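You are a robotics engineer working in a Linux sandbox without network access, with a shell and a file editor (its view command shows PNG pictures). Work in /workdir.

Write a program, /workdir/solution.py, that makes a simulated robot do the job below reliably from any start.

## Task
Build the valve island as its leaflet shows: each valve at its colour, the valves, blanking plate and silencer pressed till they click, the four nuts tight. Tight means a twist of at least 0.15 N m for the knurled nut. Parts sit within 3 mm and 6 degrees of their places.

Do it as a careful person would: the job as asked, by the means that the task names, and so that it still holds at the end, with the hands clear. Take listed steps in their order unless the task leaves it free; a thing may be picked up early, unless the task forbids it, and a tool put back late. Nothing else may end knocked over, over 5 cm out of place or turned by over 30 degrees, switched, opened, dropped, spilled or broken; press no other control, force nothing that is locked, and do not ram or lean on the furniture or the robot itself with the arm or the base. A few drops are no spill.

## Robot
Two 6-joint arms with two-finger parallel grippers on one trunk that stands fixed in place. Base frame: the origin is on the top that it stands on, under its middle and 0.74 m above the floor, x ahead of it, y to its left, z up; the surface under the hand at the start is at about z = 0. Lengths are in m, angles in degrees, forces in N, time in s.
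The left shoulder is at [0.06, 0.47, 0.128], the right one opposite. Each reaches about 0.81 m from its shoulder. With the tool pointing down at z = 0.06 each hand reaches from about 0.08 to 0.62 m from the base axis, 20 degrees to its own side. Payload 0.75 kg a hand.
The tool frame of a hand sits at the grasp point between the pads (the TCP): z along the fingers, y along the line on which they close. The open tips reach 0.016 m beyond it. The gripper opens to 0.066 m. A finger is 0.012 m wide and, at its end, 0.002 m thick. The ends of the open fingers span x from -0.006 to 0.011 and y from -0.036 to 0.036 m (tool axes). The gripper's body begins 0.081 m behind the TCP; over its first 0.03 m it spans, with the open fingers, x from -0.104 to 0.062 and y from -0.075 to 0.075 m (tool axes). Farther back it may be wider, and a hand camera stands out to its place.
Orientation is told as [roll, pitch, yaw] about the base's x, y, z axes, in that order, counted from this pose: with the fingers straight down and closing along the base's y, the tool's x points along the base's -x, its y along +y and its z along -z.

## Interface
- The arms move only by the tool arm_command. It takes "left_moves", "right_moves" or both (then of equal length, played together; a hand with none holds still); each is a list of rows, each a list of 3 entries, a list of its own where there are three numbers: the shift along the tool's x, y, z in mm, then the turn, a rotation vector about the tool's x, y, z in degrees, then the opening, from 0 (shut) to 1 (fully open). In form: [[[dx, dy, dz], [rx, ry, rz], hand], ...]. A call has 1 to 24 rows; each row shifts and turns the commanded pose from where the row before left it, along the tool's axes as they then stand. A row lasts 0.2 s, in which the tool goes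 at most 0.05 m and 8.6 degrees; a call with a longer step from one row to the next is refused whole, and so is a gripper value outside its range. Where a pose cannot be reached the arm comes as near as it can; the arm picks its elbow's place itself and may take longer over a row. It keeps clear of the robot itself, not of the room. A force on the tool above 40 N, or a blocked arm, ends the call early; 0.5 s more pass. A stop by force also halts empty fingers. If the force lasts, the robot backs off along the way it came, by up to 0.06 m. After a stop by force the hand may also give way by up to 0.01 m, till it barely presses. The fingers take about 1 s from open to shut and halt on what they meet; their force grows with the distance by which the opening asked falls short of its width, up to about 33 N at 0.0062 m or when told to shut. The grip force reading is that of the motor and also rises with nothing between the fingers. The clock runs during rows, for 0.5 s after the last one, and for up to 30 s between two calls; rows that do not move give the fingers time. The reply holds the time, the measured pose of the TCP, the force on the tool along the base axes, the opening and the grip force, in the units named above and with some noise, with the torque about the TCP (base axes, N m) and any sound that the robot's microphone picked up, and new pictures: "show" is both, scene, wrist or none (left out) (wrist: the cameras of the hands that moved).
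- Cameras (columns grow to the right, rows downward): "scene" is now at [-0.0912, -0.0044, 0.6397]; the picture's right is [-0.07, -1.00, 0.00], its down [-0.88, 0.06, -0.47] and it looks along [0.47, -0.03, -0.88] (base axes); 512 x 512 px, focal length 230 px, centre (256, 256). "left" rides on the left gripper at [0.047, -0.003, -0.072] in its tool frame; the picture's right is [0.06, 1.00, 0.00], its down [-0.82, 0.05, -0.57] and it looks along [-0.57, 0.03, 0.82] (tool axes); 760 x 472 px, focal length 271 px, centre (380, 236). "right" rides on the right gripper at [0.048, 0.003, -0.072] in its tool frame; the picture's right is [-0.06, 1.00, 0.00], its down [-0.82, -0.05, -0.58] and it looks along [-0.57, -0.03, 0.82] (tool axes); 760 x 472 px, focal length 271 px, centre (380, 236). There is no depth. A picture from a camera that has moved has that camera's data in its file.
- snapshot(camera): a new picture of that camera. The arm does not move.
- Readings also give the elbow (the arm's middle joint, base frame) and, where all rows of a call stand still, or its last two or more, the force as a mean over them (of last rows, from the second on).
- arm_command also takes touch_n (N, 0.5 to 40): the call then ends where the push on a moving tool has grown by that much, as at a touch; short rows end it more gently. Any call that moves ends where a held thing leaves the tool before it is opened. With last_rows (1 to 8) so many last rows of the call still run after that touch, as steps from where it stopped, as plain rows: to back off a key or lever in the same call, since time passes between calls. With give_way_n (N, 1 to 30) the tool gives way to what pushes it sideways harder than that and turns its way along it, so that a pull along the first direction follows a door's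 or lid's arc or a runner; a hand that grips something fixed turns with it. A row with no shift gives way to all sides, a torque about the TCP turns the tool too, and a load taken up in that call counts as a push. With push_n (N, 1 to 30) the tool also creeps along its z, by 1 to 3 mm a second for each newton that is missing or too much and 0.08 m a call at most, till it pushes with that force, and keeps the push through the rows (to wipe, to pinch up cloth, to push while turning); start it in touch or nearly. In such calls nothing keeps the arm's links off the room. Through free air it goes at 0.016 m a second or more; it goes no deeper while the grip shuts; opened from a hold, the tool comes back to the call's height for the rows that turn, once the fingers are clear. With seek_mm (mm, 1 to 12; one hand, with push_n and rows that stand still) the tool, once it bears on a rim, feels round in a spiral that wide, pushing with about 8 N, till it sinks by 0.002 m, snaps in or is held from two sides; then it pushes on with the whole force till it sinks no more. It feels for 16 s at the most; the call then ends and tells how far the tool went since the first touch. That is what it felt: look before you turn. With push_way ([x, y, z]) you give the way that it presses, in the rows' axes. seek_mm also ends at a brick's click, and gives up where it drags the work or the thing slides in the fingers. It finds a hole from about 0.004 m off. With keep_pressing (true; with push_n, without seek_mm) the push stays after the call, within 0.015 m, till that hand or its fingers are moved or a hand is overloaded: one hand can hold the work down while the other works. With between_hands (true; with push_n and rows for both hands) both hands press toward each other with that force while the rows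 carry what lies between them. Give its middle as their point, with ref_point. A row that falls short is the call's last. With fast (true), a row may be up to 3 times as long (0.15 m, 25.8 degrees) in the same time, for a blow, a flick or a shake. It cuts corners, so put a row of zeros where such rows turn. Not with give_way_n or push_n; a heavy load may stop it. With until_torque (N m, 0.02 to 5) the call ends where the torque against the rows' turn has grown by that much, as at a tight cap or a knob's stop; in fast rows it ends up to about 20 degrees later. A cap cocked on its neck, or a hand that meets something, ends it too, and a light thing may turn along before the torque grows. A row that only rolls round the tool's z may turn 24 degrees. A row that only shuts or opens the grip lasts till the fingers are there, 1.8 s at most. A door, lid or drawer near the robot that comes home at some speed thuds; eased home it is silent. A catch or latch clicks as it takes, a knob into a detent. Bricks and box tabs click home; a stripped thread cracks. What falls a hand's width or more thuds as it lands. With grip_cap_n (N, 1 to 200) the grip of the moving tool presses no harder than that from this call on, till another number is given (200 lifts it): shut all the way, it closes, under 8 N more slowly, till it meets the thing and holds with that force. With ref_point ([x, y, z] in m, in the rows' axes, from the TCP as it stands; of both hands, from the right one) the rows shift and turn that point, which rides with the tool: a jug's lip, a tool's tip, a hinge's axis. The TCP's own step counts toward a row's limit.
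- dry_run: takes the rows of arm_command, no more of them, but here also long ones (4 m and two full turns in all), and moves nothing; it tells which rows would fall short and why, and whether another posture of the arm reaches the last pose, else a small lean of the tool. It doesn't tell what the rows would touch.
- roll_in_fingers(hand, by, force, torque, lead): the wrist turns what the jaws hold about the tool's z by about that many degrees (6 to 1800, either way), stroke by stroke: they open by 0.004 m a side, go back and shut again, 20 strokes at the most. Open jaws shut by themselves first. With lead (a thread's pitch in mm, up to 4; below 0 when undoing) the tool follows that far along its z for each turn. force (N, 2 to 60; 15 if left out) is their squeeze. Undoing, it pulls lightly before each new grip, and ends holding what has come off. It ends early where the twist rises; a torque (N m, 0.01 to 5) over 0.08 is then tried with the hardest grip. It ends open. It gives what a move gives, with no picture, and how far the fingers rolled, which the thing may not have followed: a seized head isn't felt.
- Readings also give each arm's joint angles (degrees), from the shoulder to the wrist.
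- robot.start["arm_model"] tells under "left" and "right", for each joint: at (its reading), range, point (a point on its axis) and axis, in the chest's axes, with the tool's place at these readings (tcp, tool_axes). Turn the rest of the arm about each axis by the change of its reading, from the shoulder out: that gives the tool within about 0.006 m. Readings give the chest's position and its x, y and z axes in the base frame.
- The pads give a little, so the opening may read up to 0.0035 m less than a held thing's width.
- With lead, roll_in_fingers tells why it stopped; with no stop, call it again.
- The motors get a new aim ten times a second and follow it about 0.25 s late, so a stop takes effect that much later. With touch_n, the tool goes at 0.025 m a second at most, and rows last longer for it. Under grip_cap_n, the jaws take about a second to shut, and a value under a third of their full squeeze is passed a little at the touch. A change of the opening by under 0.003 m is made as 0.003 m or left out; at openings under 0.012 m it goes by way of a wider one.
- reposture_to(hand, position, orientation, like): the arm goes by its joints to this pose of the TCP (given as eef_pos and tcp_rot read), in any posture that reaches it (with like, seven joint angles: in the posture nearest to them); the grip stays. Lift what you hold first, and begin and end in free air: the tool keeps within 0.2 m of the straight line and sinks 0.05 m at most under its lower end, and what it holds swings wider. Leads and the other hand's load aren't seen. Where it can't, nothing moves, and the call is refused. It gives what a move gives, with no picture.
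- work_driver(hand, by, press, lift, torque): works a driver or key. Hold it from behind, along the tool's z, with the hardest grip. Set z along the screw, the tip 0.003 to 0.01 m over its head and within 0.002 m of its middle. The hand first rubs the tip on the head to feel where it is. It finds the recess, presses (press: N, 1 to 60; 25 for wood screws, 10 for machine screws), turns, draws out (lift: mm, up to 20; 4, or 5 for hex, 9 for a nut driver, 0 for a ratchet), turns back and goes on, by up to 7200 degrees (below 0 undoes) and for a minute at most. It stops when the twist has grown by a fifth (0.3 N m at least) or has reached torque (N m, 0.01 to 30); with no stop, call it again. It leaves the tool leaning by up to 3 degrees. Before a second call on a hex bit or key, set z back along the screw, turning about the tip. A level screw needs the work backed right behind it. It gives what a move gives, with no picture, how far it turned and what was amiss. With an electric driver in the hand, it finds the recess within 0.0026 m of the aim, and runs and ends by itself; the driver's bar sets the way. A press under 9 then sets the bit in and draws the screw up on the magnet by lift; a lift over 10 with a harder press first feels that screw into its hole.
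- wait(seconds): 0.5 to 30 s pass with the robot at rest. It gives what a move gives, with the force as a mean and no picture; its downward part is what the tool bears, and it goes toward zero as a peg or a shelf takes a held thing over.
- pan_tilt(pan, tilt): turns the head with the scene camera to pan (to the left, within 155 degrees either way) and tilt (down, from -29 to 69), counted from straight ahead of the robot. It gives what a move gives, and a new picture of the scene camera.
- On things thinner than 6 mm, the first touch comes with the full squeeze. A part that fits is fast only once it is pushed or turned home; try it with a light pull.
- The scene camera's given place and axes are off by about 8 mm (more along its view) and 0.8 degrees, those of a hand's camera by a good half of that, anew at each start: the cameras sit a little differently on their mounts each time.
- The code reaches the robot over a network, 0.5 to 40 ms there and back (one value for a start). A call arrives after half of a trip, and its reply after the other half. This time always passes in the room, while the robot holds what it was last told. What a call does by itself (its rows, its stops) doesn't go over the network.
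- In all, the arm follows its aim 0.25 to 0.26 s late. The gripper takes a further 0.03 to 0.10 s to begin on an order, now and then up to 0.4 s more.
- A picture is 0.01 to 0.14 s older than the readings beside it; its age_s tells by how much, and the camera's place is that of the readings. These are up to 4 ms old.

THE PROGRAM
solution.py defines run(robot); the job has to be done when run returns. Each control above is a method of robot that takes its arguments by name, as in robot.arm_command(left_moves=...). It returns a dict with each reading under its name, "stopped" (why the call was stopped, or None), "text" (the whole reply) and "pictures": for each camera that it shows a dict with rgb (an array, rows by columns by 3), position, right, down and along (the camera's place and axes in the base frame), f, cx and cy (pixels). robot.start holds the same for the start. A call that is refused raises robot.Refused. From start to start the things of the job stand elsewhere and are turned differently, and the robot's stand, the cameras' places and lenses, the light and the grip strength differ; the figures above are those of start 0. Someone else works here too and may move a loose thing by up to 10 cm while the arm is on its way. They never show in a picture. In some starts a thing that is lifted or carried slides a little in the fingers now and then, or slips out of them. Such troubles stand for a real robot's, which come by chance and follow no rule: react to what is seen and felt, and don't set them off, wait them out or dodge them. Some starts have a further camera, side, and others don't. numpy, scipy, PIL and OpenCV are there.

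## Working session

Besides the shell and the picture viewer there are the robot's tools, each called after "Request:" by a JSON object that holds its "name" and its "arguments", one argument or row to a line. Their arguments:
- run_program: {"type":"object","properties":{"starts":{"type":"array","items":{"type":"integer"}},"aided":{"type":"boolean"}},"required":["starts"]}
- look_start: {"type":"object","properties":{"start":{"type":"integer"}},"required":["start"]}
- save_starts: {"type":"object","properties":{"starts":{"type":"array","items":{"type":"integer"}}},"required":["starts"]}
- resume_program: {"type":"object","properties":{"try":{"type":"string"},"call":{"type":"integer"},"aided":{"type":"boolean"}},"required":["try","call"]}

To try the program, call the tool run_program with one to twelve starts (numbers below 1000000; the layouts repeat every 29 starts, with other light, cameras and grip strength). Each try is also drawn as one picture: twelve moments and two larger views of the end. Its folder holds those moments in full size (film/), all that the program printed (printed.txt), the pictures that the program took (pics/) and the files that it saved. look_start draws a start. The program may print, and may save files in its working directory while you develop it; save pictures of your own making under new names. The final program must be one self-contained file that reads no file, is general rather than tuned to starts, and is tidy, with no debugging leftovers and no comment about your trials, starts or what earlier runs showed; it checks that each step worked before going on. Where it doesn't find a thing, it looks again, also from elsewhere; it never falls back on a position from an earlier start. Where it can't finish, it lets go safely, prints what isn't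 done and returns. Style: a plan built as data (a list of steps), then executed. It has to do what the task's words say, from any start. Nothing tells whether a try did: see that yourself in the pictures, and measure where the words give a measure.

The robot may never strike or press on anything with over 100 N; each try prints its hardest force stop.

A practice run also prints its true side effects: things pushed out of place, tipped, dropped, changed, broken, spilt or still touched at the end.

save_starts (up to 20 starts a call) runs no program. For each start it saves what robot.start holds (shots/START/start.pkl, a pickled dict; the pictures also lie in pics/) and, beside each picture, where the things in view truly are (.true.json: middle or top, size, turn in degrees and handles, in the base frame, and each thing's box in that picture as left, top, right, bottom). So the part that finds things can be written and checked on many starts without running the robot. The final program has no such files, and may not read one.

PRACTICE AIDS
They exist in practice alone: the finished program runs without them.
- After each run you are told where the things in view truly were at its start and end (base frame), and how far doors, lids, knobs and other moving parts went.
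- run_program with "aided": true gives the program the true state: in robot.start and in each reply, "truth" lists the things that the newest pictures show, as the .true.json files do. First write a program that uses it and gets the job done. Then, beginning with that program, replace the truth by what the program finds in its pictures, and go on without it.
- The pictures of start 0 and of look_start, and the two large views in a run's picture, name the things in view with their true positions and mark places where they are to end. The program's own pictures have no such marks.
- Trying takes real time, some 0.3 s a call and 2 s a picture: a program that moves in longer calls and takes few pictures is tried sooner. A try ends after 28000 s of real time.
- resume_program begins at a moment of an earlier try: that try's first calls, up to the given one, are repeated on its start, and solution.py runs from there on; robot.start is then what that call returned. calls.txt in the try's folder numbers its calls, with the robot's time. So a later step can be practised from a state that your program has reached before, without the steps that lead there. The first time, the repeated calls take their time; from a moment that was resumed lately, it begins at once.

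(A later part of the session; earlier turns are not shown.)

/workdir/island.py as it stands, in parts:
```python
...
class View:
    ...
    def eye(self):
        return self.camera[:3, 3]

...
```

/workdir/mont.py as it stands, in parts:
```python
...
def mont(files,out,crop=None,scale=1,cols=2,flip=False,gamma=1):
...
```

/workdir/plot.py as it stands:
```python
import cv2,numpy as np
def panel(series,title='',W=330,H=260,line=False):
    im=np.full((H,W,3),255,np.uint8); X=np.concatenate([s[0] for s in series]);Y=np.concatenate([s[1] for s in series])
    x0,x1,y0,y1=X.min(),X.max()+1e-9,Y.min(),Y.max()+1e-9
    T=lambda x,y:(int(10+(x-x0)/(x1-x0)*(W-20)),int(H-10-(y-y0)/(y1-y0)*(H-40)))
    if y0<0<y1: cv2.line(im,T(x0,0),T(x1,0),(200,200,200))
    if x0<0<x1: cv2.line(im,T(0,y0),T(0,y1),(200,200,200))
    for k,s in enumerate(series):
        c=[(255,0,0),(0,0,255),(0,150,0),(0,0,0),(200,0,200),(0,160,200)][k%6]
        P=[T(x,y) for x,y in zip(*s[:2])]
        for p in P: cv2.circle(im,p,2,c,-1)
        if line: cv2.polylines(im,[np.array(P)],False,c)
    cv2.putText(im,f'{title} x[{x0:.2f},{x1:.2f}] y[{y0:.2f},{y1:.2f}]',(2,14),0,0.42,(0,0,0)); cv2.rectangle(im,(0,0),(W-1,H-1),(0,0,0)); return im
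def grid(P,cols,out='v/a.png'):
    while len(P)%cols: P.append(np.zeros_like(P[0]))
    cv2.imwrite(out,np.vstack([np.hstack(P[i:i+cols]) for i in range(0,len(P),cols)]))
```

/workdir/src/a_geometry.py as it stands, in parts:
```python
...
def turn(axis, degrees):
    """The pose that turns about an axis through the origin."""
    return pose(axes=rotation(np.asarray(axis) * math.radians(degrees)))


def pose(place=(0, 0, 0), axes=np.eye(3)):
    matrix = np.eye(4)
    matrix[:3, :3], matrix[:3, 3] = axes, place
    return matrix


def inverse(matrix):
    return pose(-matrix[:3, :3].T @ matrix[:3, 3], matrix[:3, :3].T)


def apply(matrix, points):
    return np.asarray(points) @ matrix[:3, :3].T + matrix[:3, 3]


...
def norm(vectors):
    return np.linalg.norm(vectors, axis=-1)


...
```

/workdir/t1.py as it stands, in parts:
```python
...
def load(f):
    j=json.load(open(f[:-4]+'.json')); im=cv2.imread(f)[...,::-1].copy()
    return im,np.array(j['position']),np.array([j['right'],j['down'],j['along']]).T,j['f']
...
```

View /workdir/start0/pics/000_scene.png

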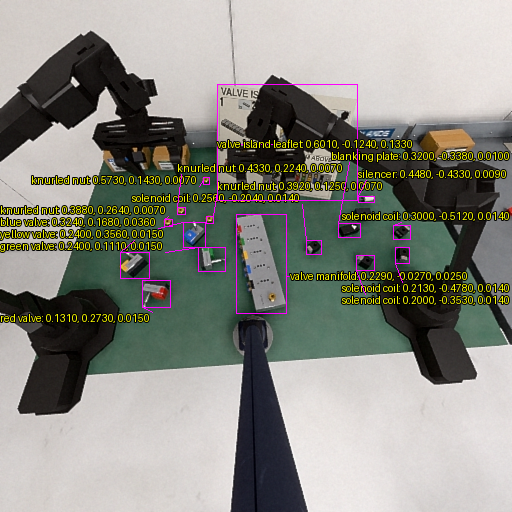

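```bash
cd /workdir && cat base.py && cat t12.py && cat t6.py && ls runs runs/005_start2 runs/005_start2/pics | head -80; cat shots/0/pics/*scene.true.json | head -c 3500
```

```text
import math, pickle, time, os, sys
import numpy as np, cv2
from scipy.spatial.transform import Rotation as Rot
R0=np.diag([-1.,1.,-1.])
def rpy(r,p,y): return Rot.from_euler('xyz',[r,p,y],degrees=True).as_matrix()@R0
def rv(v): return Rot.from_rotvec(np.asarray(v,float)).as_matrix()
def logR(R): return Rot.from_matrix(R).as_rotvec()
class Ex:
    def __init__(s,robot):
        s.r=robot; s.last=robot.start; s.log=[]; s.grip={'left':1.,'right':1.}
    def pose(s,h):
        return np.array(s.last[h+'_eef_pos']),rpy(*s.last[h+'_tcp_rot'])
    def call(s,name,**k):
        o=getattr(s.r,name)(**k)
        if 'left_eef_pos' in o or 'right_eef_pos' in o: s.last={**s.last,**o}
        s.log.append((name,k,o)); return o
    def go(s,h,p,R=None,grip=None,step=0.04,astep=8,still=0,**k):
        p0,Ra=s.pose(h); p=np.array(p,float)
        if R is None: R=Ra
        if grip is not None: s.grip[h]=grip
        w=logR(Ra.T@R)
        n=max(1,math.ceil(np.linalg.norm(p-p0)/step),math.ceil(np.degrees(np.linalg.norm(w))/astep))
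        rows=[[[float(x) for x in (Ra@rv(w*i/n)).T@(p-p0)/n*1000],[float(x) for x in np.degrees(w/n)],s.grip[h]] for i in range(n)]
        rows+=[[[0,0,0],[0,0,0],s.grip[h]]]*still
        for i in range(0,len(rows),24):
            o=s.call('arm_command',**{h+'_moves':rows[i:i+24]},**k)
            if o['stopped']: print('STOP',o['stopped']); break
        q,Rq=s.pose(h)
        print(h,'go',np.round(p,4),'err mm',np.round((q-p)*1000,1),'deg',np.round(np.degrees(logR(Rq@R.T)),1),'F',o[h+'_ft_force'],'q',o[h+'_joint angles'],'t',o['time_s'])
        return o
    def snap(s,c): return s.call('snapshot',camera=c)
    def save(s,n='log.pkl'): pickle.dump((s.r.start,s.log),open(n,'wb'))
from dev import *
run=sys.argv[1]
st,log=pickle.load(open(run+'/log.pkl','rb'))
m=[x for x in st['truth'] if 'manifold' in x['name']][0]
M=pose(np.array(m['centre'])*[1000,1000,0])@turn(Z,m['yaw'])@pose([5.5,4,0])
ims=[];out=[]
for i,(n,k,o) in enumerate(log):
    if n!='snapshot' or k['camera']=='scene' or i%3: continue
    h=k['camera'];pic=o['pictures'][h];tool=read_tool(log[i-1][2],h)
    v=View(pic,told_camera(pic),Body(fingers_shape(66),tool)); S=SHAPES['manifold']
    t=time.time()
    r=search(v,S,[M@turn(Z,a) for a in range(-12,13,4)],45,cells=80); t1=time.time()-t
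    f=fit(v,[Body(S,r[0][1])],[15,15,15,5,5,5],ranges=(14,10,7,5,3,2))
    print(i,h,'%.2f q %.2f n %d'%(r[0][0],f.quality,f.count),as_six(inverse(M)@f.pose)*[1,1,1,57,57,57],'%.2f %.2f'%(t1,time.time()-t-t1))
    ims.append(overlay(v,[Body(S,f.pose)],size=(490,300),text=f'{i} {f.quality:.2f}'))
mont(ims[:16],'v/a.png',cols=4)
from t4 import *
from plot import *
from t3 import DOTS
def fit2(run,mode):
    c,yaw,data=pickle.load(open(run+'/cal.pkl','rb'))
    for d in data:
        h=d['h']; p,R,O,A=fk(h,d['q'],True); d['tau']=feats(h,d['q'])
        d['mt']=np.array([np.cross(p-O[j],d['F'])@A[j]+np.dot(d['M'],A[j]) for j in range(6)])
        d['Rtc']=d['R'].T@d['cR']; d['ptc']=d['R'].T@(d['cp']-d['p'])
        X=(DOTS-d['tp'])@d['tR']; u=X[:,:2]/X[:,2:]*270.8; d['vis']=(X[:,2]>0)&(abs(u[:,0])<380)&(abs(u[:,1])<236); d['u']=u[d['vis']]; d['z']=X[d['vis'],2:]
    mount={h:(Rot.from_matrix([d['Rtc'] for d in data if d['h']==h]).mean().as_matrix(),np.mean([d['ptc'] for d in data if d['h']==h],0)) for h in SH}
    prev={}
    for d in data:
        Rm,pm=mount[d['h']]; R=d['cR']@Rm.T; d['qq']=ik(d['h'],d['cp']-R@pm,R); d['dir']=np.sign(d['qq']-prev.get(d['h'],d['qq'])); prev[d['h']]=d['qq']
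    N=36
    def res(x,per=False):
        r=[];Rw=Rz(yaw+x[2]);cw=c+[x[0],x[1],x[3]]
        for d in data:
            y=x[4+N*(d['h']=='right'):][:N]; Rm,pm=mount[d['h']]
            q=d['qq']+y[:6]
            if 'c' in mode: q=q+y[12:18]*d['tau']
            if 'm' in mode: q=q+y[18:24]*d['mt']
            if 'b' in mode: q=q+y[24:30]*d['dir']
            if 'g' in mode: q=q+y[30:36]*np.tanh(d['tau']/0.02)
            p,R=fk(d['h'],q); Rc=R@Rm@rv(y[9:12]); pc=p+R@(pm+y[6:9])
            X=(DOTS[d['vis']]@Rw.T+cw-pc)@Rc
            r.append(((X[:,:2]/X[:,2:]*270.8-d['u'])*d['z']/270.8*1000).ravel())
        if per: return r
        return np.r_[np.concatenate(r),x[:2]*1000,np.degrees(x[2])*2,x[3]*500,x[4:]*5]
    s=least_squares(res,np.zeros(4+2*N),loss='soft_l1',f_scale=0.3); r=res(s.x,True)
    e=np.array([np.sqrt(np.mean(a**2)) for a in r])
    print(run,mode,'rms mm med/90/max',np.percentile(e,[50,90,100]),'man',s.x[[0,1,3]]*1000,np.degrees(s.x[2]).round(2))
    for k in range(2):
        y=np.degrees(s.x[4+N*k:][:N]); print('  off',y[:6],'cam',np.radians(y[6:9])*1000,y[9:12],*[f'{m}{y[i:i+6]}' for m,i in zip('cmbg',(12,18,24,30)) if m in mode])
    print(mount['left'][1],mount['right'][1])
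for run in sys.argv[2:]:
    for mode in sys.argv[1].split(','): fit2(run,mode)
runs:
003_start2
004_start2
005_start2
006_start13
006_start17
006_start25
007_start13

runs/005_start2:
calls.txt
film
film.png
log.pkl
pics
printed.txt
solution.py

runs/005_start2/pics:
000_left.json
000_left.png
000_right.json
000_right.png
000_scene.json
000_scene.png
004_right.json
004_right.png
007_right.json
007_right.png
009_right.json
009_right.png
011_right.json
011_right.png
015_right.json
015_right.png
017_right.json
017_right.png
019_right.json
019_right.png
022_right.json
022_right.png
025_right.json
025_right.png
028_right.json
028_right.png
030_right.json
030_right.png
032_right.json
032_right.png
035_right.json
035_right.png
037_right.json
037_right.png
039_left.json
039_left.png
042_left.json
042_left.png
044_left.json
044_left.png
048_left.json
048_left.png
050_left.json
050_left.png
054_left.json
054_left.png
{"time_s": 0.0, "things": [{"name": "valve manifold", "centre": [0.229, -0.027, 0.025], "size": [0.319, 0.09, 0.05], "yaw": -172.0, "tilt": 0, "foot_top_z": [0.0, 0.05], "box": [236, 214, 286, 313]}, {"name": "solenoid coil", "centre": [0.213, -0.478, 0.014], "size": [0.028, 0.04, 0.028], "yaw": 73.0, "tilt": 0, "foot_top_z": [0.0, 0.028], "box": [395, 247, 409, 263]}, {"name": "solenoid coil", "centre": [0.3, -0.512, 0.014], "size": [0.028, 0.04, 0.028], "yaw": -150.0, "tilt": 0, "foot_top_z": [0.0, 0.028], "box": [393, 225, 410, 239]}, {"name": "solenoid coil", "centre": [0.256, -0.204, 0.014], "size": [0.028, 0.04, 0.028], "yaw": 29.0, "tilt": 0, "foot_top_z": [0.0, 0.028], "box": [306, 240, 321, 254]}, {"name": "solenoid coil", "centre": [0.2, -0.353, 0.014], "size": [0.028, 0.04, 0.028], "yaw": -40.0, "tilt": 0, "foot_top_z": [0.0, 0.028], "box": [356, 255, 374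, 270]}, {"name": "red valve", "centre": [0.131, 0.273, 0.015], "size": [0.03, 0.06, 0.072], "yaw": 29.0, "tilt": 90, "foot_top_z": [0.0, 0.03], "box": [142, 280, 170, 307]}, {"name": "knurled nut", "centre": [0.392, 0.125, 0.007], "size": [0.023, 0.023, 0.014], "yaw": -115.0, "tilt": 0, "foot_top_z": [0.0, 0.014], "box": [206, 216, 213, 223]}, {"name": "green valve", "centre": [0.24, 0.111, 0.015], "size": [0.03, 0.06, 0.072], "yaw": 142.0, "tilt": 90, "foot_top_z": [0.0, 0.03], "box": [198, 247, 225, 271]}, {"name": "knurled nut", "centre": [0.573, 0.143, 0.007], "size": [0.023, 0.023, 0.014], "yaw": -13.0, "tilt": 0, "foot_top_z": [0.0, 0.014], "box": [203, 177, 209, 184]}, {"name": "yellow valve", "centre": [0.24, 0.356, 0.015], "size": [0.03, 0.06, 0.072], "yaw": -88.0, "tilt": 90, "foot_top_z": [0.0, 0.03], "box": [120, 252, 149, 278]}, {"name": "knurled nut", "centre": [0.388, 0.264, 0.007], "size": [0.023, 0.023, 0.014], "yaw": 11.0, "tilt": 0, "foot_top_z": [0.0, 0.014], "box": [164, 219, 172, 226]}, {"name": "blue valve", "centre": [0.324, 0.168, 0.036], "size": [0.03, 0.06, 0.072], "yaw": -129.0, "tilt": 0, "foot_top_z": [0.0, 0.072], "box": [183, 222, 205, 247]}, {"name": "knurled nut", "centre": [0.433, 0.224, 0.007], "size": [0.023, 0.023, 0.014], "yaw": 160.0, "tilt": 0, "foot_top_z": [0.0, 0.014], "box": [177, 207, 185, 214]}, {"name": "silencer", "centre": [0.448, -0.433, 0.009], "size": [0.018, 0.018, 0.054], "yaw": -82.0, "tilt": 91, "foot_top_z": [0.0, 0.018], "box": [358, 196, 374, 202]}, {"name": "blanking plate", "centre": [0.32, -0.338, 0.01], "size": [0.03, 0.06, 0.02], "yaw": 14.0, "tilt": 0, "foot_top_z": [0.0, 0.02], "box": [338, 223, 360, 237]}, {"name": "valve island leaflet", "centre": [0.601, -0.124, 0.133], "size": [0.42, 0.193, 0.265], "yaw":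 -104.0, "tilt": 0, "foot_top_z": [0.0, 0.265], "box": [217, 84, 357, 200]}]}
```

```bash
cd /workdir && ls runs/007_start13/pics | grep png | tr '\n' ' '; cat mont.py; cat runs/007_start13/solution.py | tail -30; cat t11.py
```

```text
000_left.png 000_right.png 000_scene.png 160_right.png 163_right.png 165_right.png 167_right.png 169_right.png 172_right.png 177_left.png 179_left.png 181_left.png 184_left.png 185_scene.png import sys,cv2,numpy as np,glob
def mont(files,out,crop=None,scale=1,cols=2,flip=False,gamma=1):
    ims=[]
    for f in files:
        im=cv2.imread(f) if isinstance(f,str) else f
        if crop: im=im[crop[1]:crop[3],crop[0]:crop[2]]
        if flip: im=im[::-1,::-1]
        if gamma!=1: im=(255*(im/255.)**gamma).astype(np.uint8)
        im=cv2.resize(im,None,fx=scale,fy=scale,interpolation=cv2.INTER_CUBIC if scale>=1 else cv2.INTER_AREA)
        if isinstance(f,str): cv2.putText(im,f.split('/')[-1][:-4],(4,16),0,0.5,(0,255,255),1)
        ims.append(im)
    H=max(i.shape[0] for i in ims);W=max(i.shape[1] for i in ims)
    ims=[np.pad(i,((0,H-i.shape[0]),(0,W-i.shape[1]),(0,0))) for i in ims]
    while len(ims)%cols: ims.append(np.zeros_like(ims[0]))
    cv2.imwrite(out,np.vstack([np.hstack(ims[i:i+cols]) for i in range(0,len(ims),cols)]))
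import sys; sys.path.insert(0,'/workdir')
from kin import *
def run(robot):
    sys.stdout=open('out.txt','w')
    e=Ex(robot); t=time.time()
    e.go('left',[0.3,0.3,0.25],rpy(0,0,0))
    e.go('right',[0.3,-0.05,0.14],rpy(0,0,0),still=3)
    for ax in (2,0,1):
        for s,n in ((1,10),(-1,20),(1,14)):
            for i in range(n):
                d=[0,0,0];d[ax]=s*1.0
                e.call('arm_command',right_moves=[[d,[0,0,0],1]])
    for i in range(4): e.call('wait',seconds=1)
    e.go('right',[0.3,-0.3,0.3],rpy(0,-60,0))
    for g in (1,0.75,0.5,0.25,0.1,0):
        e.go('right',e.pose('right')[0],grip=g,still=5); e.snap('right')
    # look at the right gripper with the left camera
    e.go('right',[0.3,-0.1,0.2],rpy(0,0,0),grip=0.5)
    e.go('left',[0.3,0.1,0.22],rpy(0,0,-90))
    e.go('left',[0.3,0.05,0.25],rpy(-80,0,0)@rv([0,0,np.pi/2]))
    e.snap('left')
    e.go('right',[0.3,-0.1,0.2],rpy(0,0,90)); e.snap('left')
    e.go('right',[0.3,-0.05,0.25],rpy(0,0,90)); e.snap('left')
    e.go('right',[0.3,-0.05,0.25],rpy(0,0,0)); e.snap('left')
    e.snap('scene')
    e.save()
from t4 import *
import json
for s in range(29):
    T=json.load(open(f'shots/{s}/pics/000_scene.true.json'))['things']; m=[t for t in T if 'manif' in t['name']][0]
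    Rw=Rz(np.radians(m['yaw']));c=np.array(m['centre'])+Rw@[0.0055,0.004,0]
    P=[c+Rw@[x,y,0] for x,y in [(-.11,.013),(-.062,.013),(-.014,.013),(.034,.013),(.082,0),(.132,.008)]]
    print(s,' '.join('%3d/%3d'%tuple(1000*np.linalg.norm((p-SH[h])[:2]) for h in SH) for p in P),'| pole',int(1000*min(np.hypot(p[0]+0.02,p[1]) for p in P)))
st,log=pickle.load(open('runs/007_start13/log.pkl','rb'))
h='right';p,R=np.array(st[h+'_eef_pos']),rpy(*st[h+'_tcp_rot']);U=[];T=[]
for n,k,o in log[1:134]:
    for s,w,g in k[h+'_moves']: p=p+R@s/1000; R=R@rv(np.radians(w))
    pm,Rm=np.array(o[h+'_eef_pos']),rpy(*o[h+'_tcp_rot']);q=ik(h,pm,Rm);U.append(ik(h,p,R)-q)
    _,_,O,A=fk(h,q,True); T.append([np.cross(O[3]-O[j],o[h+'_ft_force'])@A[j]+np.dot(o[h+'_moment'],A[j]) for j in range(6)])
U=np.array(U);T=np.array(T)
for j in range(6):
    a=np.polyfit(T[:,j],np.degrees(U[:,j]),1); print(j,a,np.std(np.degrees(U[:,j])).round(3),np.std(np.degrees(U[:,j])-np.polyval(a,T[:,j])).round(3),T[:,j].min().round(2),T[:,j].max().round(2))
```

```bash
cd /workdir && python -c "
from mont import *
mont(['runs/007_start13/pics/%s.png'%n for n in ('177_left','179_left','181_left','184_left','160_right','167_right')],'v/a.png',cols=2,gamma=0.6)"
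```

```text
(no output)
```

View /workdir/v/a.png

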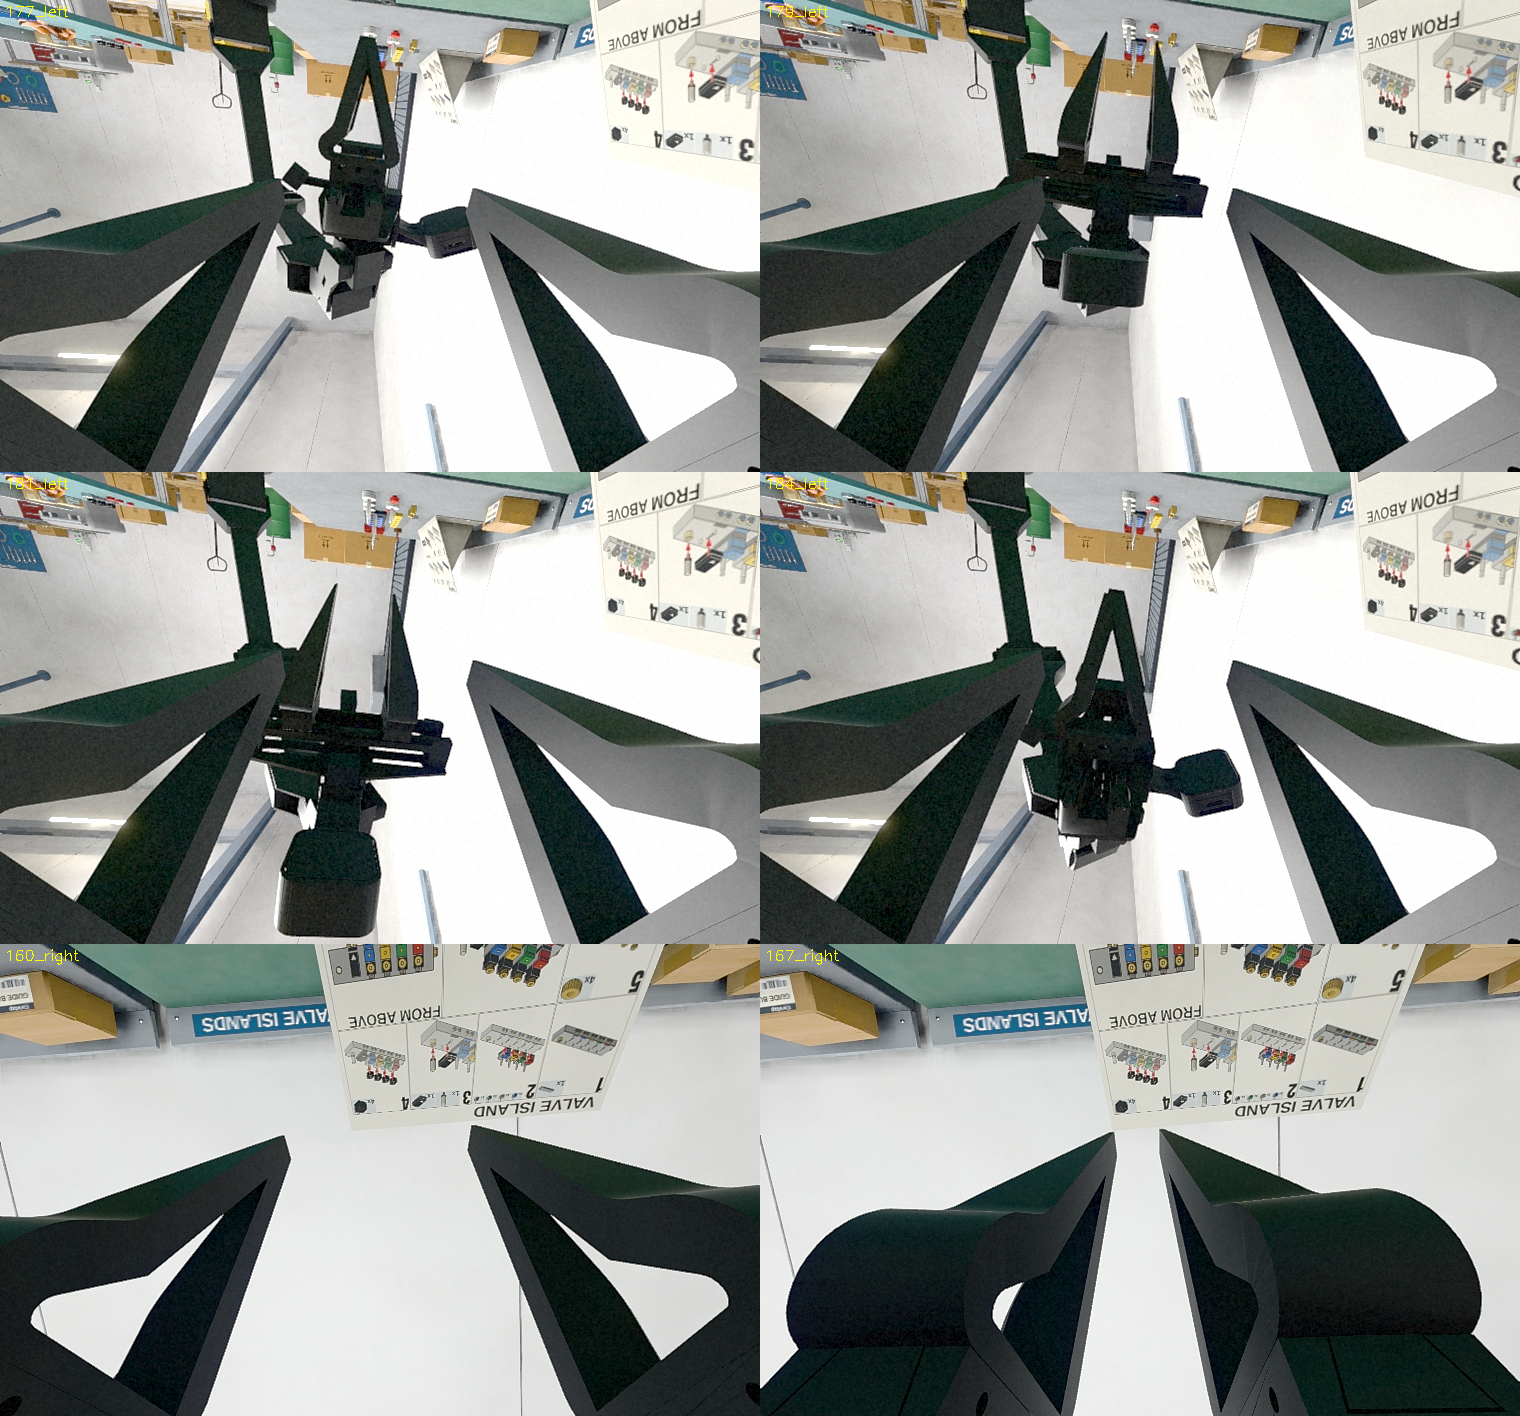

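```bash
cd /workdir && cat > t13.py <<'E'
from dev import *
import json
for s in range(29):
    T=json.load(open(f'shots/{s}/pics/000_scene.true.json'))['things']
    L=[t for t in T if 'leaflet' in t['name']][0]; Lp=pose(np.array(L['centre'])*[1000,1000,0])@turn(Z,L['yaw'])
    m=[t for t in T if 'manif' in t['name']][0]; M=pose(np.array(m['centre'])*[1000,1000,0])@turn(Z,m['yaw'])@pose([5.5,4,0])
    P=[(t['name'],np.array(t['centre'])*1000) for t in T if t is not L and t is not m]+[('st',apply(M,[x,0,0])) for x in (-110,82,132)]
    d=[]
    for n,p in P:
        l=apply(inverse(Lp),p); d.append((np.hypot(max(abs(l[0])-210,0),max(-l[1]-97,0)),n))
    pp=np.array([p[:2] for n,p in P[:-3]]); D=norm(pp[:,None]-pp)+np.eye(len(pp))*999
    dm=min(np.hypot(*np.maximum(np.abs(apply(inverse(M),np.r_[p,0])[:2])-[160,45],0)) for p in pp)
    print(s,len(T),'leaf',L['centre'][:2],L['yaw'],'near %d %s'%min(d),'| pair %d man %d'%(D.min(),dm),'| M',m['centre'][:2],m['yaw'],'lying',sum('valve' in t['name'] and t['tilt']>45 for t in T),[t['name'] for t in T if t['tilt']>20 and 'valve' not in t['name'] and t['name']!='silencer'])
E
python t13.py
```

```text
0 16 leaf [0.601, -0.124] -104.0 near 42 knurled nut | pair 60 man 91 | M [0.229, -0.027] -172.0 lying 3 []
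1 16 leaf [0.627, -0.054] -92.0 near 57 solenoid coil | pair 81 man 90 | M [0.185, -0.215] 113.0 lying 3 []
2 16 leaf [0.635, -0.136] -88.0 near 78 silencer | pair 70 man 64 | M [0.284, -0.087] 63.0 lying 1 []
3 16 leaf [0.6, -0.148] -86.0 near 63 solenoid coil | pair 71 man 82 | M [0.238, -0.103] -169.0 lying 4 []
4 16 leaf [0.622, -0.079] -80.0 near 110 solenoid coil | pair 55 man 59 | M [0.317, -0.107] 97.0 lying 4 []
5 16 leaf [0.628, 0.005] -83.0 near 68 knurled nut | pair 79 man 73 | M [0.299, -0.015] -137.0 lying 4 []Traceback (most recent call last):
  File "/workdir/t13.py", line 5, in <module>
    L=[t for t in T if 'leaflet' in t['name']][0]; Lp=pose(np.array(L['centre'])*[1000,1000,0])@turn(Z,L['yaw'])
      ~~~~~~~~~~~~~~~~~~~~~~~~~~~~~~~~~~~~~~~~^^^
IndexError: list index out of range
```

```bash
cd /workdir && sed -i "s/^    L=\[t for t in T if 'leaflet' in t\['name'\]\]\[0\];/    T=list({(t['name'],tuple(t['centre'])):t for f in glob.glob(f'shots\/{s}\/pics\/*.true.json') for t in json.load(open(f))['things']}.values())\n    if not [t for t in T if 'leaflet' in t['name']]: print(s,'no leaflet',len(T)); continue\n    L=[t for t in T if 'leaflet' in t['name']][0];/" t13.py && python t13.py; python -c "
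from mont import *
mont(sorted(glob.glob('runs/006_start*/pics/*scene.png')),'v/a.png',cols=3)"
```

```text
0 16 leaf [0.601, -0.124] -104.0 near 42 knurled nut | pair 60 man 91 | M [0.229, -0.027] -172.0 lying 3 []
1 16 leaf [0.627, -0.054] -92.0 near 57 solenoid coil | pair 81 man 90 | M [0.185, -0.215] 113.0 lying 3 []
2 16 leaf [0.635, -0.136] -88.0 near 78 silencer | pair 70 man 64 | M [0.284, -0.087] 63.0 lying 1 []
3 16 leaf [0.6, -0.148] -86.0 near 63 solenoid coil | pair 71 man 82 | M [0.238, -0.103] -169.0 lying 4 []
4 16 leaf [0.622, -0.079] -80.0 near 110 solenoid coil | pair 55 man 59 | M [0.317, -0.107] 97.0 lying 4 []
5 16 leaf [0.628, 0.005] -83.0 near 68 knurled nut | pair 79 man 73 | M [0.299, -0.015] -137.0 lying 4 []
6 no leaflet 16
7 16 leaf [0.587, -0.127] -79.0 near 71 solenoid coil | pair 60 man 66 | M [0.3, -0.118] -86.0 lying 4 []
8 16 leaf [0.604, -0.048] -95.0 near 93 st | pair 71 man 125 | M [0.33, -0.133] -63.0 lying 4 []
9 16 leaf [0.621, -0.03] -100.0 near 130 blanking plate | pair 74 man 68 | M [0.338, -0.117] 93.0 lying 3 []
10 no leaflet 16
11 16 leaf [0.585, -0.047] -90.0 near 40 knurled nut | pair 58 man 49 | M [0.228, -0.113] 89.0 lying 3 []
12 no leaflet 16
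13 16 leaf [0.636, -0.131] -84.0 near 63 knurled nut | pair 65 man 32 | M [0.341, -0.094] -89.0 lying 3 []
14 16 leaf [0.622, -0.185] -84.0 near 78 solenoid coil | pair 85 man 54 | M [0.22, -0.122] -54.0 lying 4 []
15 no leaflet 16
16 16 leaf [0.567, -0.056] -97.0 near 100 knurled nut | pair 80 man 51 | M [0.145, -0.09] -90.0 lying 4 []
17 16 leaf [0.588, -0.03] -87.0 near 94 blanking plate | pair 75 man 45 | M [0.289, 0.018] -87.0 lying 4 []
18 no leaflet 16
19 no leaflet 16
20 no leaflet 16
21 16 leaf [0.621, -0.111] -92.0 near 93 st | pair 61 man 62 | M [0.384, -0.055] -73.0 lying 3 []
22 16 leaf [0.518, 0.028] -95.0 near 72 knurled nut | pair 74 man 37 | M [0.214, 0.016] -90.0 lying 4 []
23 16 leaf [0.627, -0.026] -87.0 near 91 knurled nut | pair 65 man 51 | M [0.204, -0.091] -103.0 lying 2 []
24 16 leaf [0.58, 0.035] -76.0 near 46 knurled nut | pair 57 man 84 | M [0.22, 0.097] -136.0 lying 2 []
25 16 leaf [0.58, -0.028] -82.0 near 32 knurled nut | pair 72 man 47 | M [0.247, 0.003] 170.0 lying 3 []
26 no leaflet 16
27 16 leaf [0.615, -0.05] -83.0 near 71 knurled nut | pair 49 man 71 | M [0.282, -0.085] 166.0 lying 3 []
28 16 leaf [0.622, -0.172] -85.0 near 53 st | pair 63 man 67 | M [0.317, 0.012] -2.0 lying 3 []
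```

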